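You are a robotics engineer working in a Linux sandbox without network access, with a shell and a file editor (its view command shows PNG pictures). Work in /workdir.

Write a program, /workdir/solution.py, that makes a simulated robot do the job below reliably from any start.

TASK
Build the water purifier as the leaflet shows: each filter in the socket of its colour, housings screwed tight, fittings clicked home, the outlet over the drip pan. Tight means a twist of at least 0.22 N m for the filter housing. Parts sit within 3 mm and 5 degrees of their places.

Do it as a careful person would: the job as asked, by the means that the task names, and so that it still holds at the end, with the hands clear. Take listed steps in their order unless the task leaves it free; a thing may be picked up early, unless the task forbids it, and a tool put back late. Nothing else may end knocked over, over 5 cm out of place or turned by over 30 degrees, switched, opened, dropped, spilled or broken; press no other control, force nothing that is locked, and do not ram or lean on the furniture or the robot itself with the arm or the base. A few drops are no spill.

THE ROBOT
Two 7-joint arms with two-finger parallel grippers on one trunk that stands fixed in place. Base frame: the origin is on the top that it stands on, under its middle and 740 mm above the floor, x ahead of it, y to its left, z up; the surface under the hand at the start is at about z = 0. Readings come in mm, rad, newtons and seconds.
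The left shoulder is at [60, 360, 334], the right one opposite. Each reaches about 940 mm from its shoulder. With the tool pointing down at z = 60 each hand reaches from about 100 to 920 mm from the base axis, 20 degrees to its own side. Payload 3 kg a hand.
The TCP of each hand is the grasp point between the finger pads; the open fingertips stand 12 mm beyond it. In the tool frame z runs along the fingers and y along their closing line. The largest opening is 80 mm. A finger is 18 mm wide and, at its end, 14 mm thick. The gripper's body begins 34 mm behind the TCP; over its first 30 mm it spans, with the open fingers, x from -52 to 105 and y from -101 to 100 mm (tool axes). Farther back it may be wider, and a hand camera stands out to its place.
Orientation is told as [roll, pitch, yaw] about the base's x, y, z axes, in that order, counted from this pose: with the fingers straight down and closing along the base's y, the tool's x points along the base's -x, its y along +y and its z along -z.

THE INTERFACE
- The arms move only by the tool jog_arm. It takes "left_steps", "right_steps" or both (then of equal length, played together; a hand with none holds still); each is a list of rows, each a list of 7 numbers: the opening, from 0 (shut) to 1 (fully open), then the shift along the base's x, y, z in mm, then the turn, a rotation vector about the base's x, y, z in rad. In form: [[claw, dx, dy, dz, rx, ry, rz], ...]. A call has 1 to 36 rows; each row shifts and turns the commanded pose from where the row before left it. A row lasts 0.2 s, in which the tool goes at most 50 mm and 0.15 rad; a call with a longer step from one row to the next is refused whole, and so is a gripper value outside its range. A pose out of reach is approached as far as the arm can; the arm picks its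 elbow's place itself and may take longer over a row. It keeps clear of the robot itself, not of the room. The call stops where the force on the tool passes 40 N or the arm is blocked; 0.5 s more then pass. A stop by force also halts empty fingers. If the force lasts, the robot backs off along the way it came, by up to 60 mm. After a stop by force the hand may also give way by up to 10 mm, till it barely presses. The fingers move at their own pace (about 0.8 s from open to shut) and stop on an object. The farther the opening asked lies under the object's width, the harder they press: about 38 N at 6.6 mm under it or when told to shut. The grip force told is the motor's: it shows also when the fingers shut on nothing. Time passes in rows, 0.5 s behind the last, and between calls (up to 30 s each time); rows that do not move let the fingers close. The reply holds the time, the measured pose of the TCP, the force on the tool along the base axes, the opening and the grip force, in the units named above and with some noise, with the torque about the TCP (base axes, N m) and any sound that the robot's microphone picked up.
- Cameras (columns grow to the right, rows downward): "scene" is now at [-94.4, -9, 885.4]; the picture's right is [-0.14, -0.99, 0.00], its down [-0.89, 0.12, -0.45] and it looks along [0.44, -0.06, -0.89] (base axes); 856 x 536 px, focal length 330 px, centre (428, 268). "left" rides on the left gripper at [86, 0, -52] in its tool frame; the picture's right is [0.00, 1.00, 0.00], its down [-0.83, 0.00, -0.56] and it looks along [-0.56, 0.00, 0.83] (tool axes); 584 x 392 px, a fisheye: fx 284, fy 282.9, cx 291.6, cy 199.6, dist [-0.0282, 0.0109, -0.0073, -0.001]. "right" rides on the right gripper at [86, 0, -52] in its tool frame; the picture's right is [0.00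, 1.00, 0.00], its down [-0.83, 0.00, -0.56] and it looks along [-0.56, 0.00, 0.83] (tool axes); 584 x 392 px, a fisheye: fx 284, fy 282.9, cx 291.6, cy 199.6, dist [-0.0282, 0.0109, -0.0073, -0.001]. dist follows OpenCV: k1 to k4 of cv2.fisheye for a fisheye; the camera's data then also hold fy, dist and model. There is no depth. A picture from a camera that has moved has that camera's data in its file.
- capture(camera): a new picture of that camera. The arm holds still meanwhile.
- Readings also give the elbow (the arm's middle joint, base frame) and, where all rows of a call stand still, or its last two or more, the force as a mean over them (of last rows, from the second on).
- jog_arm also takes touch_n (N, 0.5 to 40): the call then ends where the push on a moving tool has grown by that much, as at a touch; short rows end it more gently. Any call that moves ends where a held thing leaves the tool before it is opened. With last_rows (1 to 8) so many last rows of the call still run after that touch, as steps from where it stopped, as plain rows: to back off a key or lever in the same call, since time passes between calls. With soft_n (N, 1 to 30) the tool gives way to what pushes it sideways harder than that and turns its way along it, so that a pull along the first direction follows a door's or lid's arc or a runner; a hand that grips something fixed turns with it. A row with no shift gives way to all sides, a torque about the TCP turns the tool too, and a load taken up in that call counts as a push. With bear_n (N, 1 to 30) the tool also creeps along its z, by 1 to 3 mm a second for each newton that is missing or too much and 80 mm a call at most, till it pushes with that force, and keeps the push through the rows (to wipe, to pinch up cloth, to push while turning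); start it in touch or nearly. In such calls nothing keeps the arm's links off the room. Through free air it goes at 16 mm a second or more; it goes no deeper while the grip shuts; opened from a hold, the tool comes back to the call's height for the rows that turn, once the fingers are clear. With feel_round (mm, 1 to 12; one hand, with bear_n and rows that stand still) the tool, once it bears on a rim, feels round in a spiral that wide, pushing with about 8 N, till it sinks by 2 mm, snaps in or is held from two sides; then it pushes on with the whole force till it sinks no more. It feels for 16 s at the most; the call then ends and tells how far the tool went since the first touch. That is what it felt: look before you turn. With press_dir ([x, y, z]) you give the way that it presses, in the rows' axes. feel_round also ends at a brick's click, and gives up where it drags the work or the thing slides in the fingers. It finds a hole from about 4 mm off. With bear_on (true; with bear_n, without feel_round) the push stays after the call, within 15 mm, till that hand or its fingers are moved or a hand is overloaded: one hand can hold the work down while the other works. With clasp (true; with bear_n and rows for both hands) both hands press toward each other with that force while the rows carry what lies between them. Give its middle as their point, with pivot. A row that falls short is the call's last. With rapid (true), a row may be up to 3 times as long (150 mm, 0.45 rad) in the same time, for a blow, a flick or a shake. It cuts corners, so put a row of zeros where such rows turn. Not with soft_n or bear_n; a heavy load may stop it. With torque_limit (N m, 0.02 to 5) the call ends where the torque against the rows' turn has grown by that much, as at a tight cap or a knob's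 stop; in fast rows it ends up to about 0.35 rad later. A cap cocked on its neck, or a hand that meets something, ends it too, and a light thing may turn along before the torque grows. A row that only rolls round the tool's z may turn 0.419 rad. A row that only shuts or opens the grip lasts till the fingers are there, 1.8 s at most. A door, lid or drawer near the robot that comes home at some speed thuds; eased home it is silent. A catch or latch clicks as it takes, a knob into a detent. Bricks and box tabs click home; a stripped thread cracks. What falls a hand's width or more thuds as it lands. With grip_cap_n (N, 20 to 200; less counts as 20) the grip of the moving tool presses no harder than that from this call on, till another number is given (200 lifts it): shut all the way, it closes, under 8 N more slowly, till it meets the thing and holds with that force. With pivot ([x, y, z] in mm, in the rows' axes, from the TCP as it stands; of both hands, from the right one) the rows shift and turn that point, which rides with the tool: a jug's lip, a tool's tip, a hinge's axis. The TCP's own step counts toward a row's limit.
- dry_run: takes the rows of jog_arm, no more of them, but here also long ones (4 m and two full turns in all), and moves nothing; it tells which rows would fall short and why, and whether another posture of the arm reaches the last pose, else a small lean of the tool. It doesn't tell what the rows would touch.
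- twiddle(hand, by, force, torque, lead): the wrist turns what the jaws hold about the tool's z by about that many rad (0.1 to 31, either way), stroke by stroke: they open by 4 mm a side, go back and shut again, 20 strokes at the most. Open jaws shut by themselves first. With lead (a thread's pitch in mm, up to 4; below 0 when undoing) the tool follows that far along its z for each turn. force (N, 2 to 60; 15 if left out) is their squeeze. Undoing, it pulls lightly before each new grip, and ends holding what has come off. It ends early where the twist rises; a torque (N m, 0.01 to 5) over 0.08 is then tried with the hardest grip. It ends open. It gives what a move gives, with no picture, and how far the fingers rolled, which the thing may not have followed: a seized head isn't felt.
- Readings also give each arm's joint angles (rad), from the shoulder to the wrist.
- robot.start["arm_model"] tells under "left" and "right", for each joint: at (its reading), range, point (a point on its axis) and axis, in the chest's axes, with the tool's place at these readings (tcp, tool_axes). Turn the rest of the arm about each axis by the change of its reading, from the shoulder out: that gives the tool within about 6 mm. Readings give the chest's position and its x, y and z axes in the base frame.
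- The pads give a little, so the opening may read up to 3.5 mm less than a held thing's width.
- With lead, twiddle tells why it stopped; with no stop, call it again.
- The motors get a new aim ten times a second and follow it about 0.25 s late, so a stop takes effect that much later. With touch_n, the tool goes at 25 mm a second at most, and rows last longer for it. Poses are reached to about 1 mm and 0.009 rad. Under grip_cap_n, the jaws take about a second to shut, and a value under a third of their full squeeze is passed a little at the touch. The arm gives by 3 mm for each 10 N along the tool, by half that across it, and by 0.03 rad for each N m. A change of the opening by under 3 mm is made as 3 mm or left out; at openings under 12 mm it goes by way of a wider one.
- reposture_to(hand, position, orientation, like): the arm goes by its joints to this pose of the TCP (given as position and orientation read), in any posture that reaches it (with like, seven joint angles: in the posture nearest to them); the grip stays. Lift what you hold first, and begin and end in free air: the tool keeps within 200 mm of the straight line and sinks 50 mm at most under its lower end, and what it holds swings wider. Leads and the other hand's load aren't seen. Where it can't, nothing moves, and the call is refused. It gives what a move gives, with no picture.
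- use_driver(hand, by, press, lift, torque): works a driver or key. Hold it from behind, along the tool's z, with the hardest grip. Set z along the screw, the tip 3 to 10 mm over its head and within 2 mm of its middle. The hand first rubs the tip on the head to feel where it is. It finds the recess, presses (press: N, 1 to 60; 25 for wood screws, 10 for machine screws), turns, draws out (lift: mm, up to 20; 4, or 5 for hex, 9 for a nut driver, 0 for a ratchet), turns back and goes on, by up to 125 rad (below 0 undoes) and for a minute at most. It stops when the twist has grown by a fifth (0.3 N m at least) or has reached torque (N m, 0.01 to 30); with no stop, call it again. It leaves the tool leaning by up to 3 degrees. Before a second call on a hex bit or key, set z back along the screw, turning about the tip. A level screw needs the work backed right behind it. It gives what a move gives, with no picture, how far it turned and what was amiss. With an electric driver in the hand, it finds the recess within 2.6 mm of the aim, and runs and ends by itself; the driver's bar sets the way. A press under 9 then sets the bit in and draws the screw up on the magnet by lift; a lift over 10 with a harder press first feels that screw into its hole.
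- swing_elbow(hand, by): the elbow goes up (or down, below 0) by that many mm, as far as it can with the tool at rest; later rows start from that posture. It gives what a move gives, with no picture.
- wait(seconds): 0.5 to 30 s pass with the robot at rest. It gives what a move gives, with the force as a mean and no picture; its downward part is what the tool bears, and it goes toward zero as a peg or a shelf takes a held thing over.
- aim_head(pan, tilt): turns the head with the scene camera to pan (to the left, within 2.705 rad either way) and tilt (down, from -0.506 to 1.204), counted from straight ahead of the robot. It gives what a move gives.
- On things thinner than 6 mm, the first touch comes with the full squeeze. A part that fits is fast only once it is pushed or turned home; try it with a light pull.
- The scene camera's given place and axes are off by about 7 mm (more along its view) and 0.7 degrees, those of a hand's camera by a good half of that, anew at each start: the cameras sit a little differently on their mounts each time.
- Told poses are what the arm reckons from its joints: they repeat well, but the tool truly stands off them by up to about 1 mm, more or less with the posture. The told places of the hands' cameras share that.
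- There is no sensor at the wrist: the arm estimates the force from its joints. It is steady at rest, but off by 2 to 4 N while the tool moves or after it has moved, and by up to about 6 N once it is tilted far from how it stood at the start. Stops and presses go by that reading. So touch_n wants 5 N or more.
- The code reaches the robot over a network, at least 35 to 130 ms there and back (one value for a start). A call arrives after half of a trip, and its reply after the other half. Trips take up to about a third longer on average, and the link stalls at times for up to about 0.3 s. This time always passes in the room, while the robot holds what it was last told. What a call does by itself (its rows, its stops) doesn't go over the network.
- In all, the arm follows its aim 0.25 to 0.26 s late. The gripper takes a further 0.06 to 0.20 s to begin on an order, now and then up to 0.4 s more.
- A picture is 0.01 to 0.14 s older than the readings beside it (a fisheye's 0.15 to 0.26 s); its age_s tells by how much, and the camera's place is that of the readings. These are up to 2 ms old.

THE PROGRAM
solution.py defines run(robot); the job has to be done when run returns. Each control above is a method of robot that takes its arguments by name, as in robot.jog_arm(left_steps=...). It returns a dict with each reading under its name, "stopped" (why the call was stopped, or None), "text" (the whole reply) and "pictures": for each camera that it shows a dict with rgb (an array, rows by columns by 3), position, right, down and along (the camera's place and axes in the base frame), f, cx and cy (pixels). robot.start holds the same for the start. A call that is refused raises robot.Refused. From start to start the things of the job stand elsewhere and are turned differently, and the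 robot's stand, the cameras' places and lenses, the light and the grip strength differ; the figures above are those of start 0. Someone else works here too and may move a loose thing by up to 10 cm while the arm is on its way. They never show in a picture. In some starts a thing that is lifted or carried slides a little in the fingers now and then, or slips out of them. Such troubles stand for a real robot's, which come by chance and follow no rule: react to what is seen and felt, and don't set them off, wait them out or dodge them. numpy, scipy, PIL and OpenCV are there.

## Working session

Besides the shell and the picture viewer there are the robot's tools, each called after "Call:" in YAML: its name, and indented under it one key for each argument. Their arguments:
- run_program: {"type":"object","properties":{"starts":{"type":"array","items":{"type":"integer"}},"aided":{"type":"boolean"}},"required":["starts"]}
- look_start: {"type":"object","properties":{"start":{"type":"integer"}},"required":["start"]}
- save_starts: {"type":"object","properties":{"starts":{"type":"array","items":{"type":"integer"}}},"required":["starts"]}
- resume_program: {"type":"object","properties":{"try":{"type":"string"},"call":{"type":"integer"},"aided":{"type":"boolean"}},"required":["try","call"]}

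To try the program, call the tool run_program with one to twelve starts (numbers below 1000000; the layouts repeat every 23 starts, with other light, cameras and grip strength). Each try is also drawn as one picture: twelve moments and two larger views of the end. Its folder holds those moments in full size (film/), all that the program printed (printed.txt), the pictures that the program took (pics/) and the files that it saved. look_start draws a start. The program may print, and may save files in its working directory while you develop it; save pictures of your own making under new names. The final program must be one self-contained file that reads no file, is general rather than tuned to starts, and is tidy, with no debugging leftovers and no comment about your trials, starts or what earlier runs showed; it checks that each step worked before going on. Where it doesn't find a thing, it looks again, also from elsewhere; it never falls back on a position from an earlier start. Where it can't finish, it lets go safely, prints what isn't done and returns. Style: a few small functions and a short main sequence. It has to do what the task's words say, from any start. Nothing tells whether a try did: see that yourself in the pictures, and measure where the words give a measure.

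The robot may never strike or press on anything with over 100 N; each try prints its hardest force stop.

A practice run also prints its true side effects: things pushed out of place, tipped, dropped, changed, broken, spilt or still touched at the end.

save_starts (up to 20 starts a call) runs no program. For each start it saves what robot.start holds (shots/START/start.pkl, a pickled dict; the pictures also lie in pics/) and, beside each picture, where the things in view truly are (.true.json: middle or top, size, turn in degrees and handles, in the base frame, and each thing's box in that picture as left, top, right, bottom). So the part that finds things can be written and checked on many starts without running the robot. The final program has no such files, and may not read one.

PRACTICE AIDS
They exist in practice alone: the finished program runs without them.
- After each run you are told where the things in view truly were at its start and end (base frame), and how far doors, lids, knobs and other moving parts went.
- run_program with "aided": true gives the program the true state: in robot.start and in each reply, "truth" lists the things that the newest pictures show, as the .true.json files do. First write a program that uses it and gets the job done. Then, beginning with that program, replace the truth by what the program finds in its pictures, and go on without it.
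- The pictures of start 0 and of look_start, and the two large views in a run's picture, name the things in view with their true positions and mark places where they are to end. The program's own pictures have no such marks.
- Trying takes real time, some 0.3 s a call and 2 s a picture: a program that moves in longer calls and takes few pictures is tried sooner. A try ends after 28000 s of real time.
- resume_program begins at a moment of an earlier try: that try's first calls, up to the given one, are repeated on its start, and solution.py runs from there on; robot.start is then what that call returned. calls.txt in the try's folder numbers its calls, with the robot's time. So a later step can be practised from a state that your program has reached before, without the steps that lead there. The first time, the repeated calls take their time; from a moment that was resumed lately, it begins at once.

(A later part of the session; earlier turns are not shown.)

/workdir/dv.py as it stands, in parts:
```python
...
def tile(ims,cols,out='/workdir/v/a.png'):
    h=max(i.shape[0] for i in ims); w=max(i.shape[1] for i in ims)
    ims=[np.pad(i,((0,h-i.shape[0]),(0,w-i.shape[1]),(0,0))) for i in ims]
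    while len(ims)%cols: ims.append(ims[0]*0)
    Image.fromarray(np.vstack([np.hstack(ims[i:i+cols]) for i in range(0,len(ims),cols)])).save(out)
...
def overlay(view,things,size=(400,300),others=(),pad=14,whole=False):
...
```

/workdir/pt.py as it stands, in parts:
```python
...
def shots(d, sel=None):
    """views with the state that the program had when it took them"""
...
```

```bash
cd /workdir; for d in runs/02[0-9]_start*; do if [ -f $d/log.txt ]; then echo "$d steps=$(grep -c '^STEP' $d/log.txt) last=$(grep '^STEP' $d/log.txt | tail -1)"; grep '^!!' $d/log.txt | cut -c1-110 | sed 's/^/      /' | head -12; fi; done; cat lg.sh; cat dev.py; cat xp.py
```

```text
runs/020_start2 steps=0 last=
runs/021_start2 steps=0 last=
runs/022_start2 steps=0 last=
runs/023_start0 steps=24 last=STEP outlet t1517
      !! the housing does not go into its seat t794
      !! the housing does not go into its seat t882
      !! the housing is not where it was t907
      !! the fingers did not close on the jumper t1084
      !! the right arm was hindered: it took another posture t1460
runs/023_start2 steps=20 last=STEP outlet t1189
runs/023_start5 steps=30 last=STEP outlet t2135
      !! the housing does not go into its seat t832
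      !! the housing does not go into its seat t919
      !! the housing does not go into its seat t1011
      !! the jumper does not go into its seat t1378
      !! the jumper does not go into its seat t1465
      !! the jumper does not go into its seat t1552
      !! the jumper does not go into its seat t1637
      !! the jumper does not click t1780
      !! the jumper is not where it was t1813
      !! the jumper does not click t1878
      !! the jumper is not where it was t1901
      !! the drip pan slipped out of the fingers t2031
runs/024_start0 steps=0 last=
runs/024_start2 steps=0 last=
      !! the right arm was hindered: it took another posture
      !! the right arm was hindered: it took another posture
      !! the right arm was hindered: it took another posture
runs/024_start5 steps=0 last=
      !! the jumper slipped out of the fingers
      !! the left arm was hindered: it took another posture
runs/025_start27 steps=12 last=STEP gasket 4 t585
      !! the gasket does not sit in its place t256
      !! the fingers did not close on the gasket t310
      !! the fingers did not close on the gasket t359
      !! the right hand was hindered: stopped in row 4 (right hand): the force on the tool changed by as much as was
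      !! the gasket is not where it was t446
      !! the gasket is not where it was t477
      !! the gasket is not where it was t513
      !! the gasket is not where it was t556
      !! the left hand was hindered: stopped in row 4 (left hand): the force on the tool changed by as much as was a
runs/025_start29 steps=12 last=STEP gasket 2 t850
      !! the gasket slipped out of the fingers t120
      !! the gasket does not sit in its place t210
      !! the gasket does not sit in its place t334
      !! the fingers did not close on the gasket t408
      !! the fingers did not close on the gasket t467
      !! the fingers did not close on the gasket t533
      !! the fingers did not close on the gasket t610
      !! the fingers did not close on the gasket t669
      !! the fingers did not close on the gasket t742
      !! the fingers did not close on the gasket t806
      !! the fingers did not close on the gasket t874
runs/025_start34 steps=31 last=STEP jumper 3 t2354
      !! the gasket does not sit in its place t160
      !! the gasket slipped out of the fingers t242
      !! the gasket does not sit in its place t335
      !! the right hand did not get to its place t607
      !! the housing is not where it was t1084
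      !! the right hand did not get to its place t1327
      !! the jumper slipped out of the fingers t1438
      !! the right hand did not get to its place t1536
      !! the jumper slipped out of the fingers t1728
      !! no jumper is to be seen t1802
      !! no jumper is to be seen t1888
      !! no jumper is to be seen t1970
runs/025_start39 steps=24 last=STEP outlet t1648
      !! the housing is not where it was t627
      !! the jumper does not go into its seat t1060
      !! the fingers did not close on the jumper t1183
      !! the left hand did not get to its place t1591
runs/025_start43 steps=12 last=STEP gasket 3 t806
      !! the gasket does not sit in its place t167
      !! the gasket does not sit in its place t337
      !! the right hand was hindered: stopped in row 4 (right hand): the force on the tool passed its limit at 40 N 
      !! the left hand was hindered: stopped in row 4 (left hand): the force on the tool passed its limit at 40 N (t
      !! the right hand was hindered: stopped in row 4 (right hand): the force on the tool changed by as much as was
      !! the left hand was hindered: stopped in row 4 (left hand): the force on the tool changed by as much as was a
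      !! the left hand was hindered: stopped in row 4 (left hand): the force on the tool changed by as much as was a
      !! the left hand was hindered: stopped in row 4 (left hand): the force on the tool changed by as much as was a
      !! the right hand was hindered: stopped in row 4 (right hand): the force on the tool changed by as much as was
      !! the right hand was hindered: stopped in row 4 (right hand): the force on the tool changed by as much as was
runs/025_start5 steps=25 last=STEP outlet t1714
      !! the right hand did not get to its place t326
      !! the right hand did not get to its place t412
      !! the housing slipped out of the fingers t972
      !! the jumper is not where it was t1291
      !! the right hand did not get to its place t1653
runs/026_start27 steps=4 last=STEP gasket 4
      !! the left hand was hindered: stopped in row 4 (left hand): the held thing left the tool; the commanded pose 
      !! the right hand was hindered: stopped in row 4 (right hand): the held thing left the tool; the commanded pos
runs/026_start29 steps=4 last=STEP gasket 4
      !! the right hand was hindered: stopped in row 4 (right hand): the held thing left the tool; the commanded pos
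      !! the right hand was hindered: stopped in row 4 (right hand): the held thing left the tool; the commanded pos
      !! the right hand was hindered: stopped in row 4 (right hand): the held thing left the tool; the commanded pos
runs/026_start34 steps=4 last=STEP gasket 4
      !! the right hand was hindered: stopped in row 4 (right hand): the held thing left the tool; the commanded pos
      !! the right hand was hindered: stopped in row 4 (right hand): the held thing left the tool; the commanded pos
runs/026_start39 steps=4 last=STEP gasket 4
      !! the right hand was hindered: stopped in row 4 (right hand): the held thing left the tool; the commanded pos
      !! the left hand was hindered: stopped in row 4 (left hand): the held thing left the tool; the commanded pose 
runs/026_start43 steps=5 last=STEP gasket 4
      !! the gasket slipped out of the fingers
      !! the left hand was hindered: stopped in row 4 (left hand): the held thing left the tool; the commanded pose 
      !! the left hand was hindered: stopped in row 4 (left hand): the held thing left the tool; the commanded pose 
      !! the left hand was hindered: stopped in row 3 (left hand): the held thing left the tool; the commanded pose 
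runs/026_start5 steps=6 last=STEP gasket 4
      !! the fingers did not close on the gasket
      !! the gasket slipped out of the fingers
      !! the left hand was hindered: stopped in row 4 (left hand): the held thing left the tool; the commanded pose 
      !! the right hand was hindered: stopped in row 4 (right hand): the held thing left the tool; the commanded pos
      !! the right hand was hindered: stopped in row 4 (right hand): the held thing left the tool; the commanded pos
runs/027_start27 steps=4 last=STEP gasket 4
runs/027_start29 steps=4 last=STEP gasket 4
runs/027_start34 steps=4 last=STEP gasket 4
      !! the fingers did not close on the gasket
runs/027_start43 steps=5 last=STEP gasket 4
      !! the gasket is not where it was
runs/028_start27 steps=4 last=STEP gasket 4
runs/028_start29 steps=5 last=STEP gasket 4
      !! the gasket slipped out of the fingers
runs/028_start34 steps=4 last=STEP gasket 4
runs/028_start43 steps=4 last=STEP gasket 4
runs/029_start27 steps=21 last=STEP outlet t1495
      !! the fingers did not close on the gasket t229
      !! no free way for the left arm t251
runs/029_start29 steps=25 last=STEP jumper 2 t2091
      !! the gasket slipped out of the fingers t175
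      !! the housing has been moved t631
      !! the fingers did not close on the housing t965
      !! the jumper slipped out of the fingers t1394
      !! the jumper is not where it was t1442
      !! the jumper slipped out of the fingers t1495
      !! the jumper slipped out of the fingers t1631
      !! the jumper slipped out of the fingers t1760
      !! no jumper is to be seen t1843
      !! no jumper is to be seen t1929
      !! no jumper is to be seen t2014
      !! no jumper is to be seen t2091
runs/029_start32 steps=26 last=STEP outlet t1968
      !! the base has been moved t1068
      !! the base has been moved t1158
      !! the base has been moved t1251
      !! the base has been moved t1338
      !! the base has been moved t1432
      !! the jumper does not click t1611
runs/029_start34 steps=12 last=STEP gasket 4 t895
      !! the gasket slipped out of the fingers t282
      !! the gasket slipped out of the fingers t329
      !! no gasket is to be seen t401
      !! no gasket is to be seen t471
      !! no gasket is to be seen t556
      !! no gasket is to be seen t644
      !! no gasket is to be seen t731
      !! no gasket is to be seen t812
      !! no gasket is to be seen t895
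runs/029_start43 steps=23 last=STEP jumper 1 t2425
      !! the fingers did not close on the gasket t136
      !! the housing does not go into its seat t990
      !! the housing is not where it was t1011
      !! the jumper slipped out of the fingers t1265
      !! the base has been moved t1400
      !! the base has been moved t1552
      !! the base has been moved t1693
      !! the base has been moved t1853
      !! the base has been moved t2007
      !! the base has been moved t2161
      !! the base has been moved t2305
      !! the base has been moved t2454
runs/029_start45 steps=14 last=STEP gasket 4 t1085
      !! the gasket slipped out of the fingers t158
      !! no way to move the gasket t283
      !! no gasket is to be seen t379
      !! no gasket is to be seen t468
      !! no gasket is to be seen t557
      !! no gasket is to be seen t649
      !! no gasket is to be seen t737
      !! no gasket is to be seen t823
      !! no gasket is to be seen t914
      !! no gasket is to be seen t994
      !! no gasket is to be seen t1085
#!/bin/bash
# compact log view
grep -v "^refused\|  plan " $1/log.txt | sed -E 's/  +/ /g; s/\[ /[/g; s/ \]/]/g; s/stopped in row [0-9]+ \([a-z]+ hand\): the force on the tool changed.*/TOUCH/; s/ M \[[^]]*\]//; s/ None \[\]//; s/([0-9]\.[0-9])[0-9]/\1/g' | cut -c1-${2:-170}
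import glob
for _f in sorted(glob.glob('/workdir/src/*.py')): exec(compile(open(_f).read(),_f,'exec'))
import pickle
from PIL import Image
np.set_printoptions(precision=2,suppress=True,linewidth=200)
import dev
from dev import *
rng=np.random.default_rng()
def resume(robot,run='025'):
    S=os.getcwd().split('start')[-1]
    cell=Cell(robot); load(cell,f'/workdir/runs/{run}_start{S}/survey.pkl')
    for arm in cell.arms:
        x,y,z=arm.tool[:3,3]; arm.jog(shift(min(0,560-x),0,max(0,450-z))@arm.tool,step=40)
    for arm in cell.arms: arm.travel(PARKED)
    return cell
def over(cell,tools,opening,things,hover=45):
    rated=[rate(a.side,a.clutter(things),tools,hand_balls(opening),hover) for a in cell.arms]
    s=np.argmin([c.min()+.5*(a is not cell.active) for a,(c,_) in zip(cell.arms,rated)]); arm,(c,q)=cell.arms[s],rated[s]; k=c.argmin()
    if np.isinf(c[k]): raise Trouble('no way')
    arm.grip(opening); hover_over(arm,tools[k],q[k],hover); return arm,tools[k],k
def state(cell,part,tag):
    v=[cell.look(cell.active.side)]; ok=sits(cell,part,v); log('  STATE',tag,ok,'tilt %.0f'%np.degrees(np.arccos(part.pose[2,2].clip(-1,1)))); truth_at(cell,part.seat,20); return ok
def ring_in_tool(arm):
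    t=min((t for t in TRUTH if t['name']=='gasket'),key=lambda t:norm(t['centre']-arm.tool[:3,3]))
    return apply(inv(arm.tool),np.array([t['centre']],float))[0].round(1),t['tilt']
def restore(robot,d,k):
    cell=Cell(robot); load(cell,d+'/survey.pkl'); r=pickle.load(open(d+'/p%03d.pkl'%k,'rb'))
    cell.base.pose=r['base']
    for p,(pose,seat) in zip(cell.parts,r['parts']): p.pose,p.seat=pose,seat
    for n,(m,w) in r['cams'].items(): cell.cameras[n].mount,cell.cameras[n].woods=m,w
    cell.active=[a for a in cell.arms if a.side==r['name']][0]; save(cell,'survey.pkl')
    return cell
def drop_test(cell,kind,steps,n):
    step=[s for s in steps if s.kind is kind][0]
    parts=[p for p in cell.loose(kind) if p.pose is not None]; part=parts[rng.integers(len(parts))]
    start=pickups(cell,part); hold=np.unravel_index(start.costs.argmin(),start.costs.shape)
    if np.isinf(start.costs.min()): raise Trouble('no')
    arm=take(cell,part,hold,start); R0=(arm.tool@arm.held)[:3,:3]
    for _ in range(300):
        p=apply(cell.base.pose,np.array([[rng.uniform(-200,200),rng.uniform(-105,70),0.]]))[0]
        R=rot(2,rng.uniform(-3.1,3.1))@Rotation.from_rotvec(-rotvec(R0@rot(2,-np.arctan2(R0[1,0],R0[0,0])))*0+rng.normal(0,.25,3)).as_matrix()@R0
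        T=frame(p,R)@frame(-kind.middle); low=apply(T,kind.balls[:,:3])[:,2].min()
        T=shift(z=rng.uniform(*((110,190) if cell.parts[8].seat is None else (90,190)))-low)@T; tool=T@inv(arm.held); v=rot(2,rng.uniform(0,6.3))[:,0]*rng.uniform(3,25)
        with unknown_space(cell,[box(WOOD,(-230,-130,0),(230,130,70),cell.base.pose,step=500)]):
            c,q=rate(arm.side,arm.clutter(),np.array([tool,frame(3*v)@tool]),arm.in_hand(),hover=0)
            if c.max()<5: cell.use(arm,q[0]); break
    else: raise Trouble('no spot')
    arm.load=None; part.pose=None; spot=T[:3,3]*(1,1,0)
    arm.opening=min(80,kind.widths[hold[1]]+PLAY); arm.play([np.r_[v,0,0,0]]*3); arm.grip(80)
    log('DROP',n,kind.name,p6(T).round(),v.round())
    TAG[:]=['drop',str(n),str(cell.parts.index(part))]
    with unknown_space(cell,[box(WOOD,(-330,-230,0),(330,230,130),cell.base.pose,step=500)]):
        look_at(cell,spot+(0,0,30),4); T=[t for t in TRUTH if kind.name.split()[-1] in t["name"] and not any(p.pose is not None and norm(p.middle-t["centre"])<8 for p in cell.parts)]
        if T and norm(np.subtract(T[-1]["centre"],spot)[:2])>150: look_at(cell,np.array(T[-1]["centre"],float),3)
    TAG[:]=[]
    log([(t['name'],t['centre'],t['tilt']) for t in TRUTH if kind.name.split()[-1] in t['name'] and norm(np.subtract(t['centre'],spot)[:2])<300])
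    return part
def drop(cell,kind,n,onbase=.7):
    parts=[p for p in cell.loose(kind) if p.pose is not None]; part=parts[rng.integers(len(parts))]
    start=pickups(cell,part); hold=np.unravel_index(start.costs.argmin(),start.costs.shape)
    if np.isinf(start.costs.min()): raise Trouble('no')
    arm=take(cell,part,hold,start); R0=(arm.tool@arm.held)[:3,:3]; wide=rng.random()>onbase
    if kind in (HOUSING,JUMPER,OUTLET) and rng.random()<.5: R0=np.eye(3)
    for k in range(400):
        if k==200: R0=(arm.tool@arm.held)[:3,:3]
        p=apply(cell.base.pose,np.array([[rng.uniform(-200,200)*(1+.7*wide),rng.uniform(-105,105)*(1+.6*wide),0.]]))[0]
        R=rot(2,rng.uniform(-3.1,3.1))@Rotation.from_rotvec(rng.normal(0,.2,3)).as_matrix()@R0
        T=frame(p,R)@frame(-kind.middle); low=apply(T,kind.balls[:,:3])[:,2].min()
        T=shift(z=rng.uniform(90,170)-low)@T; tool=T@inv(arm.held); v=rot(2,rng.uniform(0,6.3))[:,0]*rng.uniform(3,20)
        c,q=rate(arm.side,arm.clutter(),np.array([tool,frame(3*v)@tool]),arm.in_hand(),hover=0)
        if c.max()<5: cell.use(arm,q[0]); break
    else: raise Trouble('no spot')
    arm.load=None; part.pose=None
    arm.opening=min(80,kind.widths[hold[1]]+PLAY); arm.play([np.r_[v,0,0,0]]*3)
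    log('DROP',n,kind.name,p6(T).round(),v.round(),'t%.0f'%cell.reading['time'])
    raise Trouble('dropped')
def drop_and_tidy(cell,kind,n):
    try: drop(cell,kind,n)
    except Trouble as e: trouble=e; log('!!',e)
    for _ in range(4):
        try:
            recover(cell,trouble); tidy_up(cell)
            if cell.lost(): log('RESULT lost',[p.kind.name for p in cell.lost()]); return False
            log('RESULT ok t%.0f'%cell.reading['time']); return True
        except Trouble as e: trouble=e; log('!!',e,'t%.0f'%cell.reading['time'])
    log('RESULT failed'); return False
```

```bash
cd /workdir; for d in runs/029_start29 runs/029_start34 runs/029_start43 runs/029_start45; do echo == $d; ./lg.sh $d 190 | grep -B5 'slipped out' | grep -v 'sight\|^--' ; done
```

```text
== runs/029_start29
STEP gasket 3 t160
 take gasket left t160 grasp 0 w 4.8 lean 0 hover 90 open 19.8
 gap 4.8 19.1 [0.3 0.3 0.2 0.0 0.0 0.0]
 * reposture_to t175 stopped (left hand): the held thing left the tool; the commanded pose is now the measured one ['heard: thud']
!! the gasket slipped out of the fingers t175
 take jumper right t1380 grasp 11 w 57 lean 32 hover 90 open 72
 gap 57.8 17.5 [-0.0 0.1 -0.2 -0.0 -0.0 0.1]
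 * reposture_to t1394 stopped (right hand): the held thing left the tool; the commanded pose is now the measured one ['heard: thud']
!! the jumper slipped out of the fingers t1394
 take jumper left t1479 grasp 11 w 57 lean 32 hover 90 open 72
 left? drip grid [516.7 289.5 10.1] 0.4 [np.float64(0.9)] err [-3.2 5.5 0.1]
 gap 58.1 17.2 [-0.2 -0.0 -0.2 0.2 -0.0 -0.1]
 * reposture_to t1495 stopped (left hand): the held thing left the tool; the commanded pose is now the measured one []
!! the jumper slipped out of the fingers t1495
 take jumper right t1608 grasp 11 w 57 lean 32 hover 90 open 72
 gap 57.8 17.5 [-0.0 0.2 0.2 -0.0 0.0 -0.0]
 * reposture_to t1631 stopped (right hand): the held thing left the tool; the commanded pose is now the measured one ['heard: thud']
!! the jumper slipped out of the fingers t1631
 up t1753 [-0.2 -0. 7.6 0.2 -0.1 -0.2] F [-0.3 -0.3 -1.7] gap 58.1
 touch t1755 [0.4 0.7 4.9 -0.1 -0.0 0.1] F [0.2 0.9 -2.] gap 58.1 TOUCH
 bear t1756 [-0.0 1.7 -0.9 0.0 0.1 -0.1] F [4.8 -0.4 4.7] gap 58.1
 push t1759 [-0.1 3.6 -1.4 0.4 0.1 -0.3] F [2.5 -5.4 20.5] gap 57.8
 * jog_arm t1760 stopped in row 3 (right hand): the force on the tool passed its limit at 88 N (the readings are from after the stop); the commanded pose is now the me []
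!! the jumper slipped out of the fingers t1760
== runs/029_start34
 take gasket right t267 grasp 0 w 4.8 lean 0 hover 90 open 19.8
 gap 4.8 19.0 [0.0 -0.2 0.4 -0.1 -0.1 -0.1]
 * reposture_to t282 stopped (right hand): the held thing left the tool; the commanded pose is now the measured one ['heard: thud']
!! the gasket slipped out of the fingers t282
STEP gasket 4 t313
 take gasket right t313 grasp 0 w 4.8 lean 0 hover 90 open 19.8
 gap 4.8 19.1 [-0.5 0.3 0.0 0.1 0.0 -0.0]
 * reposture_to t329 stopped (right hand): the held thing left the tool; the commanded pose is now the measured one []
!! the gasket slipped out of the fingers t329
== runs/029_start43
 bear t1257 [0.9 -0.0 12.1 -0.2 -0.0 -0.0] F [-1.4 0.1 8.1] gap 56.5
 up t1258 [-1.2 -0.8 14.2 -0.2 -0.0 -0.0] F [-1.4 -0.7 2.4] gap 56.5
 touch t1260 [0.0 0.1 12.1 0.2 -0.0 -0.0] F [-0.9 -1.4 3.4] gap 56.5 TOUCH
 bear t1262 [0.2 0.0 12.0 0. 0.0 -0.0] F [-1.2 -3. 9.] gap 56.5
 * jog_arm t1265 stopped in row 5 (right hand): the held thing left the tool; the commanded pose is now the measured one []
!! the jumper slipped out of the fingers t1265
== runs/029_start45
STEP gasket 2 t133
 take gasket left t133 grasp 8 w 4.8 lean 0 hover 90 open 19.8
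 gap 4.8 20.7 [0.2 -0.1 0.3 -0.0 -0.1 -0.2]
 * reposture_to t158 stopped (left hand): the held thing left the tool; the commanded pose is now the measured one []
!! the gasket slipped out of the fingers t158
```

```bash
cd /workdir; ls runs/029_start29 | grep -v '^p[0-9]'; grep -n . runs/029_start29/calls.txt | sed -n '1,3p;560,600p' | cut -c1-200; cat t53.py; cat cases.py
```

```text
calls.txt
film
film.png
log.txt
pics
printed.txt
solution.py
state.pkl
survey.pkl
1:1 1.4 s jog_arm
2:2 2.6 s jog_arm
3:3 4.9 s reposture_to
560:560 1068.9 s jog_arm
561:561 1071.2 s reposture_to
562:562 1073.2 s reposture_to
563:563 1074.4 s reposture_to
564:564 1077.3 s reposture_to
565:565 1079.4 s reposture_to
566:566 1080.5 s wait
567:567 1080.5 s capture
568:568 1081.5 s reposture_to
569:569 1084.3 s jog_arm
570:570 1085.8 s reposture_to
571:571 1087.4 s jog_arm
572:572 1088.8 s jog_arm
573:573 1091.5 s reposture_to
574:574 1094.2 s reposture_to
575:575 1095.8 s reposture_to
576:576 1096.8 s wait
577:577 1096.9 s capture
578:578 1098.1 s reposture_to
579:579 1104.5 s jog_arm
580:580 1106.1 s jog_arm
581:581 1106.8 s jog_arm
582:582 1107.6 s jog_arm
583:583 1108.8 s jog_arm
584:584 1110.4 s jog_arm
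585:585 1111.2 s jog_arm
586:586 1111.9 s jog_arm
587:587 1113.1 s jog_arm
588:588 1114.7 s jog_arm
589:589 1115.4 s jog_arm
590:590 1116.2 s jog_arm
591:591 1117.4 s jog_arm
592:592 1119.0 s jog_arm
593:593 1119.7 s jog_arm
594:594 1120.5 s jog_arm
595:595 1121.7 s jog_arm
596:596 1123.3 s jog_arm
597:597 1124.0 s jog_arm
598:598 1124.8 s jog_arm
599:599 1126.0 s jog_arm
600:600 1127.5 s jog_arm
from cases import *
import sys,time
C=pickle.load(open('tmp/cases.pkl','rb'))
for n in map(int,sys.argv[1:]):
    d,t,i,ks=C[n]; V=list(shots(d,ks)); cell=FakeCell(d,V[-1]); c=centre_of(V); t0=time.time()
    for p in cell.lost():
        if p is not cell.parts[i]: p.pose=shift(3000)
    G=guesses(cell,V,c[:2]-170,c[:2]+170,3.5,20); adopt(cell,G[0][1]); t1=time.time()
    part=cell.parts[i]; kind=part.kind; start=pickups(cell,part,spare=True); t2=time.time()
    res=np.array([releases(kind, inv(grasp), width)[1].min() if np.isfinite(start.costs[:, k]).any() else 0 for k, (width, grasp) in enumerate(zip(kind.widths, kind.grasps))])
    costs=start.costs+12*res; h=np.unravel_index(costs.argmin(),costs.shape); t3=time.time()
    print(n,'pick %.1f all %.1f res %.0f'%(start.costs.min(),costs.min(),np.degrees(res[h[1]])),h,kind.widths[h[1]],end=' ')
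    if np.isfinite(costs.min()):
        arm=cell.arms[h[0]]; arm.load,arm.held,arm.hold=part,inv(kind.grasps[h[1]]),h; cell.reading[arm.side+'_finger_gap']=kind.widths[h[1]]
        g,q=choose_spot(arm); print(p6(g).round(),end=' ')
    print('times %.0f %.0f %.0f %.0f'%(t1-t0,t2-t1,t3-t2,time.time()-t3),flush=True)
from pt import *
class FakeCell(Cell):
    def __init__(s,d,v):
        class R: start=v.r['reading']
        Cell.__init__(s,R); load(s,d+'/survey.pkl'); s.base.pose=v.r['base']
        for p,(pose,seat) in zip(s.parts,v.r['parts']): p.pose,p.seat=pose,seat
def cases():
    for d in sorted(glob.glob('runs/03[12]_start*')):
        A=list(shots(d))
        for t in dict.fromkeys(v.tag for v in A):
            if t:
                G=[v for v in A if v.tag==t]; yield d,t,int(t.split()[-1]),G[-3:] if len(G)>4 else G
    for s,t0,t1,kind in ((34,330,360,GASKET),(45,160,205,GASKET),(43,1270,1325,JUMPER),(29,1395,1436,JUMPER),(29,1500,1531,JUMPER),(29,1632,1672,JUMPER)):
        d=f'runs/029_start{s}'; G=list(shots(d,lambda r:t0<=r['reading']['time']<=t1))[:6]
        yield d,'slip %d'%t0,[i for i,p in enumerate(G[-1].parts) if p.pose is None and p.kind is kind][-1],G[3:]+G[:1]
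def centre_of(V):
    A=sum(np.eye(3)-np.outer(a,a) for a in [v.pose[:3,:3]@rot(0,-.15)[:,2] for v in V]); 
    return np.mean([v.pose[:3,3]+300*(v.pose[:3,:3]@rot(0,.15)[:,2]) for v in V],0)
if __name__=='__main__':
    C=[(d,t,i,V) for d,t,i,V in cases()]; pickle.dump([(d,t,i,[v.k for v in V]) for d,t,i,V in C],open('tmp/cases.pkl','wb'))
    for n,(d,t,i,V) in enumerate(C): print(n,d,t,KIT[i].name,len(V),centre_of(V).round())
```

```bash
cd /workdir; ./lg.sh runs/029_start32 150 | sed -n '/STEP jumper 1/,$p' | grep -v 'sight\|left?\|found\|true \|truth\|guess' | awk 'NR<=8 || NR>44' | head -90
```

```text
STEP jumper 1 t1033
 take jumper left t1033 grasp 6 w 57 lean 37 hover 90 open 72
 gap 58.0 17.4 [0.1 0.6 0.0 0.1 0.0 0.1]
 held 0.5 [-0.1 0.3 1.7 -1.7 0.2 -0.0] [0 0 0 0 0 0] fit pick 
!! the base has been moved t1068
 held 0.9 [-0.6 -0.3 0.1 -2.0 0.2 0.3] [0 0 0 0 0 0] fit pick 
 down t1092 [0.4 0.1 -0.2 -0. -0.1 -0.] F [-0.2 0. -0.6] gap 58.0 TOUCH
 refind base 0.9 [0.2 0.3 -0.0 -0. 0.0 -0.]
 held 0.5 [0.1 1.2 2.5 -1.0 0.1 -0.2] [0 1 1 0 0 0] fit pick 
!! the base has been moved t1432
 held 0.8 [0.0 -1.5 -2.4 -2.0 -0.0 0.1] [0 1 1 0 0 0] fit pick 
 down t1454 [0.2 -0.1 0.2 0.1 0.1 -0.1] F [-1.4 1.8 1.8] gap 58.0 TOUCH
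 refind base 0.9 [0.1 -0.1 0. -0. 0.0 -0.0]
 search 190 []
STEP jumper 1 t1489
 take jumper left t1489 grasp 6 w 57 lean 37 hover 90 open 72
 gap 58.0 18.1 [0.0 -0.2 -0.0 0. 0.0 0.0]
 posture [0.4 -0.7 -0.1 1.7 1.2 1.4 -0.2] [0.6 -1.0 -0.2 1.5 1.4 1.5 -0.3] [0.0 -0.8 -0.3 1.5 1.9 2.0 -0.3]
 held 0.4 [-0.0 -0.7 1.7 -2.0 0.9 -0.7] [0 0 0 0 0 0] fit pick 
 close 0.3 [0.8 -0.0 -0.1]
 touch t1528 [-0.4 -0.1 0.4 0.1 0.0 -0.0] F [1.1 -1.8 -1.2] gap 58.0 TOUCH
 bear t1529 [0.0 0.4 -0.0 0.4 0.0 0.] F [0.2 0.3 7.9] gap 58.0
 * jog_arm t1532 ['heard: snap']
 push t1532 [-0.5 0.1 -2.1 0.6 0.0 0.1] F [-1.2 4.8 21.5] gap 57.5 None ['heard: snap']
 refind base 0.9 [-0.0 -0.0 -0.0 0. -0. -0.0]
 sits 0.5 [-1.0 -0.2 0.0 -0.3 0.5 0.1]
STEP jumper 2 t1563
 take jumper left t1563 grasp 11 w 57 lean 32 hover 90 open 72
 gap 58.0 17.7 [0.2 0.2 -0.0 -0.1 0.0 -0.0]
 held 0.6 [0.3 -0.3 0.9 -0.5 -1.8 -1.2] [0 0 0 0 0 0] fit pick 
 close 0.6 [0.4 -1.4 0.0]
 touch t1594 [0.0 -0.5 8.2 -0.4 -0.0 0.1] F [2.5 -0.6 -2.6] gap 58.0 TOUCH
 bear t1596 [1.3 -0.9 4.7 -0.1 -0.0 0.3] F [3. 4. 7.3] gap 58.1
 push t1598 [1.5 -0. -1.1 1.8 -0.1 0.0] F [1.9 6.7 21.7] gap 57.8
 push t1600 [1.4 0.0 -1.7 2.2 -0.1 -0.0] F [1.8 10.4 30.] gap 57.8
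 * jog_arm t1609 stopped in row 5 (left hand): the force on the tool passed its limit at 62 N (the readings are from after the stop); the commanded po
 push t1609 [3.6 1.4 5.5 -3.3 0.3 2.8] F [3.2 -4.9 -2.] gap 57.5 stopped in row 5 (left hand): the force on the tool passed its limit at 62 N (the rea
 push t1611 [3.4 1.2 5.2 -3.2 0.2 2.5] F [1.7 0.1 9.5] gap 57.5 None ['stops so far: 1, the hardest at 62 N']
!! the jumper does not click t1611
 held 0.7 [0.8 -1.6 5.5 -2.3 -3.1 -2.5] [0 1 1 0 0 1] fit pick 
 down t1628 [-0.8 1.0 2. 0.1 -0.4 0.1] F [0. 1.2 -1.6] gap 57.7 TOUCH
 refind base 0.9 [0.0 0.3 -0.0 0. 0.0 0.0]
 search 190 []
STEP jumper 2 t1679
 take jumper right t1679 grasp 1 w 57 lean 12 hover 90 open 72
 gap 58.1 18.2 [0.4 0.3 -0.0 -0.1 -0.2 -0.0]
 held 0.4 [-0.4 -1.7 1.0 -0.4 0.3 0.8] [0 1 0 0 0 0] fit pick 
 close 0.4 [-0.4 0.6 0.3]
 touch t1712 [0.4 -0.0 0.7 0.1 -0.1 -0.2] F [2.7 -3. 2.6] gap 58.1 TOUCH
 bear t1713 [0.3 -0.0 0.6 0.1 -0.1 -0.2] F [2.5 -4.6 8.2] gap 58.1 None ['stops so far: 1, the hardest at 62 N']
 push t1716 [0.2 -0.0 0.4 0.1 -0.0 -0.2] F [0.2 -8.5 20.5] gap 57.8 None ['stops so far: 1, the hardest at 62 N']
 * jog_arm t1718 ['heard: snap']
 push t1718 [0.5 -0.2 -0.5 0.2 -0.1 -0.2] F [-1.6 -12.7 27.3] gap 57.8 None ['heard: snap', 'stops so far: 1, the hardest at 62 N']
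 sits 0.6 [-0.5 -1.2 1.5 0.0 0.0 -0.2]
STEP jumper 3 t1722
 take jumper left t1722 grasp 29 w 30 lean 22 hover 90 open 45
 gap 29.8 17.6 [-0.1 -0.0 0.2 -0.0 0.1 -0.0]
 held 0.5 [0.2 0.3 0.4 -0.1 -0.9 0.0] [0 0 0 0 0 0] fit pick 
 down t1754 [-0.7 0. -0.4 -0. -0.0 -0.] F [-0.8 1.3 0.2] gap 29.7 TOUCH
 take jumper right t1757 grasp 5 w 57 lean 47 hover 90 open 72
 gap 58.0 18.6 [0.5 -0.4 0.4 -0.0 -0.1 -0.1]
 held 0.5 [-0.0 4.5 1.4 3.9 0.2 -0.3] [0 1 0 0 0 0] fit pick 
 down t1793 [0.7 -0.4 0.7 -0.1 -0.0 0.0] F [2.5 -1.7 0.2] gap 58.0 TOUCH
 take jumper right t1797 grasp 1 w 57 lean 12 hover 90 open 72
 gap 58.1 17.6 [-0.2 0.1 -0.8 0.0 -0.0 0.1]
 held 0.5 [-0.5 -1.6 0.6 -1.2 0.4 0.6] [0 1 0 0 0 0] fit pick 
 close 0.4 [-0.3 0.7 0.1]
 touch t1820 [0.1 -0.0 8.1 0.0 0.0 0.0] F [2.2 -2.3 1.9] gap 58.1 TOUCH
 bear t1821 [0.4 -0.1 1.8 0.0 0.0 -0.0] F [0.9 -3.2 1.9] gap 58.1 None ['stops so far: 1, the hardest at 62 N']
 * jog_arm t1824 ['heard: snap']
 push t1824 [0.6 -0.4 -0.0 0.0 0.0 -0.0] F [-3.6 -8.3 21.6] gap 57.8 None ['heard: snap', 'stops so far: 1, the hardest at 62 N']
 sits 0.6 [-0.5 -1.2 1.1 0.0 -0.0 -0.1]
STEP gauge t1828
 take gauge right t1828 grasp 9 w 40 lean 55 hover 90 open 55
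 gap 38.6 36.7 [-0.0 0.1 0.5 -0.0 -0.1 0.1]
 held 0.7 [3.2 -0.0 -6.8 -0.1 -0.6 -0.] [1 0 1 0 0 0] fit err [-2. -0.7 -6.9] pick err [1. 0. -0.]
 close 0.6 [-0.8 0.0 -0.0]
 touch t1855 [0.2 -0.3 -5.1 -0.0 0.1 -0.0] F [0. -1.5 5.] gap 38.8 None ['stops so far: 1, the hardest at 62 N']
 bear t1857 [0.2 -0.4 -5.4 -0.0 0.2 -0.0] F [-0.2 -2. 8.2] gap 38.8 None ['stops so far: 1, the hardest at 62 N']
 * jog_arm t1859 ['heard: snap']
 push t1859 [0.9 -0.3 -6.9 -0.1 0.5 0.0] F [-2.5 -8. 21.3] gap 38.8 None ['heard: snap', 'stops so far: 1, the hardest at 62 N']
 sits 0.4 [-0.4 0.5 -0.1 -0.0 -0.0 0.]
STEP knob t1864
 take knob left t1864 grasp 2 w 32 lean 15 hover 90 open 47
 gap 30.7 36.7 [-0.2 0.0 0.1 0.0 0.1 -0.1]
 held 0.8 [1.2 -0.5 -1.3 -0.7 -0.0 -0.] [0 0 0 0 0 0] fit pick 
 close 0.4 [-0.1 -0.5 0.0]
 touch t1893 [0.1 0.5 1.3 -0.0 0.0 -0.1] F [-1.5 0.3 0.4] gap 30.7 TOUCH
 bear t1895 [0.4 0.5 1.2 -0.0 0.0 0.4] F [-4.3 2.2 9.] gap 30.7 None ['stops so far: 1, the hardest at 62 N']
 * jog_arm t1897 ['heard: snap']
```

```bash
cd /workdir; ./lg.sh runs/029_start27 150 | sed -n '/STEP jumper 1/,$p' | grep -v 'sight\|left?\|found\|true \|truth\|guess\| base \|sits\| gap [0-9.]* [0-9.]* \[' | head -70
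```

```text
STEP jumper 1 t1004
 take jumper left t1004 grasp 5 w 57 lean 47 hover 90 open 72
 held 0.5 [0.2 1.6 -1.0 1.4 0.5 -0.9] [0 1 0 0 0 0] fit pick 
 down t1030 [-0.3 -1.2 3.5 0.0 -0.1 0.1] F [1. 0.1 2.6] gap 55.9 TOUCH
 take jumper right t1034 grasp 0 w 57 lean 0 hover 90 open 72
 held 0.5 [0.1 -0.0 -0.5 -3.1 -0.0 -0.5] [0 0 0 0 0 0] fit pick 
 close 0.5 [0.5 -0.3 0.0]
 touch t1064 [0.0 -0.0 1.3 -0.0 -0.0 -0.1] F [-1.2 0.4 1.] gap 58.1 TOUCH
 bear t1065 [0.3 0.0 1.2 -0.1 -0.1 -0.1] F [-2.4 -0.9 9.] gap 58.1
 push t1068 [0.4 0.1 0.9 -0.1 -0.2 0.2] F [-4.4 -9. 22.1] gap 57.8
 * jog_arm t1070 ['heard: snap']
 push t1070 [-0.3 0.0 -0.7 -0.1 -0.0 0.2] F [-6.3 -15.1 27.6] gap 57.8 None ['heard: snap']
STEP jumper 2 t1074
 take jumper left t1074 grasp 5 w 57 lean 47 hover 90 open 72
 held 0.6 [0.0 1.8 -0.4 -0.2 0.4 -0.5] [0 1 0 0 0 0] fit pick 
 down t1114 [0.2 -0.7 3.1 0.0 0.0 -0.0] F [1.3 0. 0.2] gap 55.9 TOUCH
 take jumper right t1118 grasp 1 w 57 lean 12 hover 90 open 72
 held 0.5 [-0.2 -3.3 1.2 -3.9 0.5 -0.6] [0 1 0 0 0 0] fit pick 
 close 0.5 [-0.5 -0.4 0.3]
 touch t1145 [0. -0.3 9.0 -0.2 0.0 0.0] F [-0.5 0.5 0.5] gap 58.1 TOUCH
 bear t1147 [-0.2 0.9 7.2 -0.1 0.0 -0.0] F [-0.2 -3.7 9.5] gap 58.1
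 up t1147 [-0.3 -0.1 7.9 -0.2 0.0 0.0] F [-0.2 -0.2 0.9] gap 58.1
 touch t1149 [-0.2 0.9 7.1 0.2 0.0 0.0] F [-1.3 -0.2 1.4] gap 58.1 TOUCH
 bear t1151 [-0.3 0.6 6.1 0.2 0.0 -0.0] F [-1.2 -3.5 9.4] gap 58.1
 up t1152 [0.1 1.6 7.8 0.2 0.0 0.0] F [-1.5 0.4 0.3] gap 58.1
 touch t1154 [0.4 0.3 3.2 -0.0 -0.0 -0.1] F [-0.3 -0.7 2.] gap 58.1 TOUCH
 bear t1156 [0.1 -1.3 -0.2 -0.0 0.0 -0.0] F [-2.6 -3.3 7.9] gap 58.1
 push t1158 [0.1 -2.6 -0.4 -0.0 0.0 -0.1] F [-4.9 -10.8 22.4] gap 57.8
 * jog_arm t1160 ['heard: snap']
 push t1160 [0.7 -3.0 -1.5 -0.0 -0.0 -0.1] F [-6.3 -16.2 27.6] gap 57.8 None ['heard: snap']
STEP jumper 3 t1165
 take jumper left t1165 grasp 5 w 57 lean 47 hover 90 open 72
 held 0.6 [0.0 -0.1 -0.4 1.1 0.0 -0.0] [0 0 0 0 0 0] fit pick 
 close 0.2 [-0.2 -0.0 0.1]
 touch t1210 [0.4 -0.1 3.3 -0.2 0.0 0.0] F [1.9 -1. 3.4] gap 55.9 TOUCH
 bear t1212 [0.5 -0.3 3.1 -0.2 0.1 -0.] F [1.5 -1.1 8.5] gap 55.9
 * jog_arm t1214 ['heard: snap']
 push t1214 [0.1 -0.1 1.7 0.5 0.2 0.1] F [2.6 0.3 23.3] gap 55.9 None ['heard: snap']
STEP gauge t1248
 take gauge right t1248 grasp 2 w 40 lean 15 hover 90 open 55
 held 0.5 [-0.1 -0.0 0.0 -0.3 1.1 -0.] [0 0 0 0 0 0] fit err [-0.8 0.3 0.4] pick err [-0.9 0.2 0.4]
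 close 0.5 [0.9 -0.6 0.0]
 touch t1278 [-1.1 0.8 1.5 0.0 -0.1 -0.0] F [-1.1 1. 1.4] gap 38.8 TOUCH
 bear t1279 [-0.8 1.1 1.4 0.2 -0.0 0.0] F [-3.9 0.2 7.7] gap 38.8
 * jog_arm t1282 ['heard: snap']
 push t1282 [-1.6 0.9 0.3 0.0 -0.1 -0.0] F [-6.9 -9.3 21.] gap 38.8 None ['heard: snap']
STEP knob t1303
 take knob left t1303 grasp 1 w 32 lean 12 hover 90 open 47
 posture [0.9 -0.7 0.1 2.9 2.3 -0.0 -1.5] [1.1 0.0 -0.5 2.8 2.5 -0.3 -0.8] [0.7 0.0 -0.0 2.8 2.5 -0.3 -0.8]
 posture [0.9 -0.0 0.2 2.6 2.7 -0.4 -0.8] [1.1 0.0 -0.5 2.8 2.5 -0.3 -0.8] [0.6 0.0 -0.0 2.8 2.5 -0.3 -0.8]
 held 0.8 [1.2 0.3 0.1 0.4 -0.1 -0.] [0 0 0 0 0 0] fit pick 
 close 0.5 [0.6 1.1 0.1]
 touch t1339 [-0.1 0.0 1.2 0.2 0.0 -0.0] F [0.4 0.1 1.6] gap 30.8 TOUCH
 bear t1341 [-0.1 0.1 1.1 0.2 -0.0 -0.0] F [0.9 0.4 11.3] gap 30.8
 push t1343 [-0.3 0.2 0.8 0.0 0.1 -0.1] F [1.3 0.9 20.8] gap 30.8
 * jog_arm t1345 ['heard: snap']
 push t1345 [-0.2 -0.1 -0.5 0.1 0.1 -0.2] F [2.5 1.4 27.3] gap 30.8 None ['heard: snap']
STEP drip pan t1380
 take drip pan right t1380 grasp 1 w 71 lean 12 hover 90 open 80
 held 0.6 [-0.3 1.5 0.0 0.4 0.1 0.5] [0 0 0 0 0 0] fit err [2. -0.1 -0.8] pick err [0.6 -0.4 -0.8]
 close 0.4 [0.8 1. 0.0]
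 touch t1408 [-0.7 0.1 5.2 -0.1 0.4 0.2] F [-0.3 1. 2.5] gap 69.9 TOUCH
 bear t1410 [-1.2 0.2 5.1 -0.1 0.4 -0.1] F [-1.3 -0.5 9.8] gap 69.9
 up t1411 [0.1 0.1 7.2 -0.1 -0.1 -0.2] F [0.5 0.9 0.7] gap 69.9
 touch t1413 [0.0 -0.1 5.3 0.1 0.2 -0.0] F [-0.8 0. 2.6] gap 69.9 TOUCH
 bear t1414 [-0.8 -0.0 5.4 0.1 0.5 0.0] F [-3.6 -2.7 15.6] gap 69.9
 up t1415 [-0.2 0.9 7.1 0.1 0.2 -0.0] F [-0.5 0.1 1.] gap 69.9
 touch t1417 [-0.2 0.8 5.2 -0.0 0.1 0.0] F [0.5 1.8 3.] gap 69.9 TOUCH
 bear t1419 [-1.1 0.5 5.2 -0.0 0.1 -0.0] F [0.5 0.2 8.4] gap 69.9
 up t1420 [0.2 -1.1 7.1 -0.0 0.0 0.0] F [0.3 1. 2.3] gap 69.9
```

```bash
cd /workdir; cat pt.py dv.py t40.py; ./lg.sh runs/029_start43 150 | sed -n '/STEP jumper 1/,$p' | head -24
```

```text
from dv import *
def at(d, times):
    """views nearest before the given times"""
    s=pickle.load(open(d+'/state.pkl','rb')); cams={n:Camera() for n in('left','right','scene')}
    for n,(m,w) in s['cams'].items(): cams[n].mount,cams[n].woods=m,w
    F=sorted(glob.glob(d+'/p[0-9]*.pkl'))
    idx=d+'/times.json'
    if not os.path.exists(idx): json.dump([pickle.load(open(f,'rb'))['reading']['time'] for f in F],open(idx,'w'))
    T=np.array(json.load(open(idx))); V=[]
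    for t in times:
        k=np.flatnonzero(T<=t+.6)[-1]; r=pickle.load(open(F[k],'rb'))
        v=View(r['reply']['pictures'][r['name']],cams[r['name']],r['balls']); v.r=r; v.name=r['name']; v.truth=r['reply'].get('truth'); v.k=k+1; v.t=T[k]
        if v.name!='scene': v.tool=frame(r['reading'][v.name+'_position'],Rotation.from_euler('xyz',r['reading'][v.name+'_orientation']).as_matrix())@DOWN
        V.append(v)
    return V,s
def show(V,cols=3,crop=None,scale=1):
    ims=[]
    for v in V:
        im=u8(v.rgb,1.2)
        if crop: im=im[crop[1]:crop[3],crop[0]:crop[2]]
        im=cv2.resize(im,None,fx=scale,fy=scale,interpolation=cv2.INTER_CUBIC if scale>1 else cv2.INTER_AREA).copy()
        cv2.putText(im,'%d t%.0f'%(v.k,v.t),(4,14),0,.5,(255,255,0),1); ims.append(im)
    tile(ims,cols)

def shots(d, sel=None):
    """views with the state that the program had when it took them"""
    for k,f in enumerate(sorted(glob.glob(d+'/p[0-9]*.pkl')),1):
        if sel is not None and not callable(sel) and k not in sel: continue
        r=pickle.load(open(f,'rb'))
        if callable(sel) and not sel(r): continue
        cam=Camera(); cam.mount,cam.woods=r['cams'][r['name']]
        v=View(r['reply']['pictures'][r['name']],cam,r['balls']); v.r=r; v.name=r['name']; v.truth=r['reply'].get('truth'); v.k=k; v.t=r['reading']['time']; v.tag=' '.join(r['tag'])
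        if v.name!='scene': v.tool=frame(r['reading'][v.name+'_position'],Rotation.from_euler('xyz',r['reading'][v.name+'_orientation']).as_matrix())@DOWN
        v.parts=[Thing(kd.shape,p,3,kd) for kd,(p,_) in zip(KIT,r['parts'])]
        for p,(_,seat) in zip(v.parts,r['parts']): p.seat=seat
        v.base=Thing(BASE,r['base'],1.5); v.load=None
        if v.name in r['loads']: i,v.held,v.hold=r['loads'][v.name]; v.load=v.parts[i]; v.load.pose=v.tool@v.held
        yield v
from dev import *
import dev,os
def views(d,sel=None,cams=None):
    cams=cams or {n:Camera() for n in('left','right','scene')}; V=[]
    for f in sorted(glob.glob(d+'/p[0-9]*.pkl'))[sel or slice(None)]:
        r=pickle.load(open(f,'rb')); v=View(r['reply']['pictures'][r['name']],cams[r['name']],r['balls']); v.r=r; v.name=r['name']; v.truth=r['reply'].get('truth'); V.append(v)
    return V
def u8(a,g=1.4): return np.clip(a*g,0,255).astype(np.uint8)
def tile(ims,cols,out='/workdir/v/a.png'):
    h=max(i.shape[0] for i in ims); w=max(i.shape[1] for i in ims)
    ims=[np.pad(i,((0,h-i.shape[0]),(0,w-i.shape[1]),(0,0))) for i in ims]
    while len(ims)%cols: ims.append(ims[0]*0)
    Image.fromarray(np.vstack([np.hstack(ims[i:i+cols]) for i in range(0,len(ims),cols)])).save(out)
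def truths(V):
    out=[]
    for v in V:
        for t in v.truth or []:
            if not any(t['name']==o['name'] and norm(np.subtract(t['centre'],o['centre']))<5 for o in out): out.append(t)
    return out
def overlay(view,things,size=(400,300),others=(),pad=14,whole=False):
    S=[Sight(view,t,[o for o in others if o is not t]) for t in things]
    uv=np.vstack([view.project(apply(s.thing.pose,s.edges[:,:3])) for s in S])
    if not len(uv): return np.zeros((size[1],size[0],3),np.uint8)
    lo=np.maximum(uv.min(0)-pad,0).astype(int); hi=(uv.max(0)+pad).astype(int)
    if whole: lo=np.zeros(2,int); hi=np.array(view.open.shape[::-1])
    im=u8(view.rgb[lo[1]:hi[1],lo[0]:hi[0]]); s=min(size[0]/im.shape[1],size[1]/im.shape[0])
    im=cv2.resize(im,None,fx=s,fy=s,interpolation=cv2.INTER_CUBIC)
    for p in (uv-lo+.5)*s-.5: cv2.circle(im,(int(p[0]*16),int(p[1]*16)),9,(255,0,255),-1,cv2.LINE_AA,4)
    return im[::-1,::-1].copy()
def mid(d): return np.array([float(x) for x in [l for l in open(d+'/printed.txt') if l.startswith('table')][0].split('[')[1].split(']')[0].split()])
def p6(T): return np.r_[T[:3,3],np.degrees(rotvec(T))]
import json
def rundir(s): return [d for r in('013','017','018','019') for d in glob.glob(f'/workdir/runs/{r}_start{s}')][0]
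def shot_truth(s):
    out=[]
    for f in glob.glob(f'/workdir/shots/{s}/pics/*.true.json'):
        d=json.load(open(f))
        for t in (d if isinstance(d,list) else d['things']):
            if not any(norm(np.subtract(t['centre'],o['centre']))<5 for o in out): out.append(t)
    return out
def loadrun(d):
    s=pickle.load(open(d+'/state.pkl','rb')); cams={n:Camera() for n in('left','right','scene')}
    for n,(m,w) in s['cams'].items(): cams[n].mount,cams[n].woods=m,w
    return views(d,slice(1,19),cams),s
def sheet(d,sel,cols=3,size=(438,294),out='/workdir/v/a.png'):
    V=[v for i,v in enumerate(views(d),1) if i in sel]
    tile([cv2.resize(u8(v.rgb,1.25)[::-1,::-1] if v.name!='scene' else u8(v.rgb,1.25),size,interpolation=cv2.INTER_AREA) for v in V],cols,out)
from pt import *
import sys
d=sys.argv[1]; t0,t1=map(float,sys.argv[2:4]); n=int(sys.argv[4])
V=list(shots(d,lambda r:t0<=r['reading']['time']<=t1))[:n]; print([(v.k,round(v.t)) for v in V]); show(V,3,scale=.8)
STEP jumper 1 t1199
 take jumper right t1199 grasp 11 w 57 lean 32 hover 90 open 72
 sight jumper [0.8 0.4] [-0.8 -0.6 0.0] 
 gap 58.0 20.5 [0.1 0.6 0.3 -0.0 -0.0 -0.0]
 held 0.3 [-0.4 -1.3 0.7 1.9 0.8 0.4] [0 1 0 0 0 0] fit pick 
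 whole 0.6 n10 [-0.7 -1.5] true [-0.9 -0.9] 0.4
 close 0.6 [-0.3 -1.8 0.0]
 touch t1228 [0.6 -0.3 12.8 0.1 -0.0 0.0] F [-0.6 0.9 1.9] gap 56.5 TOUCH
 bear t1230 [0.7 -0.4 12.8 -0.2 0.2 0.0] F [-1.4 -1.2 10.5] gap 56.5
 up t1231 [0.4 -0.3 14.6 -0.2 0.2 0.0] F [0.3 0.6 1.3] gap 56.5
 touch t1233 [0.6 0.7 12.6 0.4 -0.2 0.0] F [-0.7 -0.2 2.1] gap 56.5 TOUCH
 bear t1234 [0.7 0.4 12.5 0.0 -0.0 0.1] F [-1.4 0.8 9.7] gap 56.5
 up t1235 [0.5 -0.8 14.6 0.0 -0.0 -0.0] F [-1.4 -0.2 1.6] gap 56.5
 touch t1237 [-0.0 -0.5 13.0 0.0 -0.1 0.0] F [-1.3 -0.1 2.5] gap 56.5 TOUCH
 bear t1239 [0.5 -0.8 12.5 -0.2 -0.1 0.0] F [-1.4 1.4 7.9] gap 56.5
 up t1240 [-0.2 0.8 14.4 0.0 -0.0 0.0] F [-1.7 -0.6 1.8] gap 56.5
 touch t1242 [0.3 0.2 12.2 0.0 -0.0 -0.0] F [-1.7 -1.1 2.2] gap 56.5 TOUCH
 bear t1243 [0.4 0.1 12.2 -0.2 0.1 -0.0] F [-2.2 -2.3 7.8] gap 56.5
 up t1244 [1.6 -0.3 14.3 -0.2 0.1 -0.0] F [-1.7 -0.5 1.1] gap 56.5
 touch t1247 [-0.7 -0.0 12.9 0.2 0.1 0.0] F [-2. -0.5 2.5] gap 56.5 TOUCH
 bear t1248 [-0.5 -0.2 12.6 0.1 -0.2 0.0] F [-1.9 0.4 8.] gap 56.5
 up t1249 [-1.9 0.3 15.1 0.1 -0.2 0.0] F [-1.7 -1. 1.9] gap 56.5
 touch t1251 [-0.3 -0.2 11.9 0.0 0.2 -0.0] F [-1.4 -0.7 3.8] gap 56.5 TOUCH
 bear t1253 [-0.3 -0.2 11.9 -0.1 0.3 0.0] F [-1.9 -2.1 9.2] gap 56.5
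```

```bash
cd /workdir; cat > t60.py <<'E'
from pt import *
ims=[]
for d in ('029_start27','029_start32','029_start43','029_start29'):
    V=list(shots('runs/'+d,lambda r:r['name'] in r['loads'] and KIT[r['loads'][r['name']][0]] is JUMPER))
    for v in V[:5 if '27' in d else 2 if '32' in d else 2]+(V[-3:-1] if '32' in d else []):
        im=overlay(v,[v.load],(390,260),pad=30); cv2.putText(im,'%s t%.0f'%(d[-2:],v.t),(4,14),0,.5,(255,255,0),1); ims.append(im)
tile(ims[:12],4)
E
python t60.py
```

```text
(no output)
```

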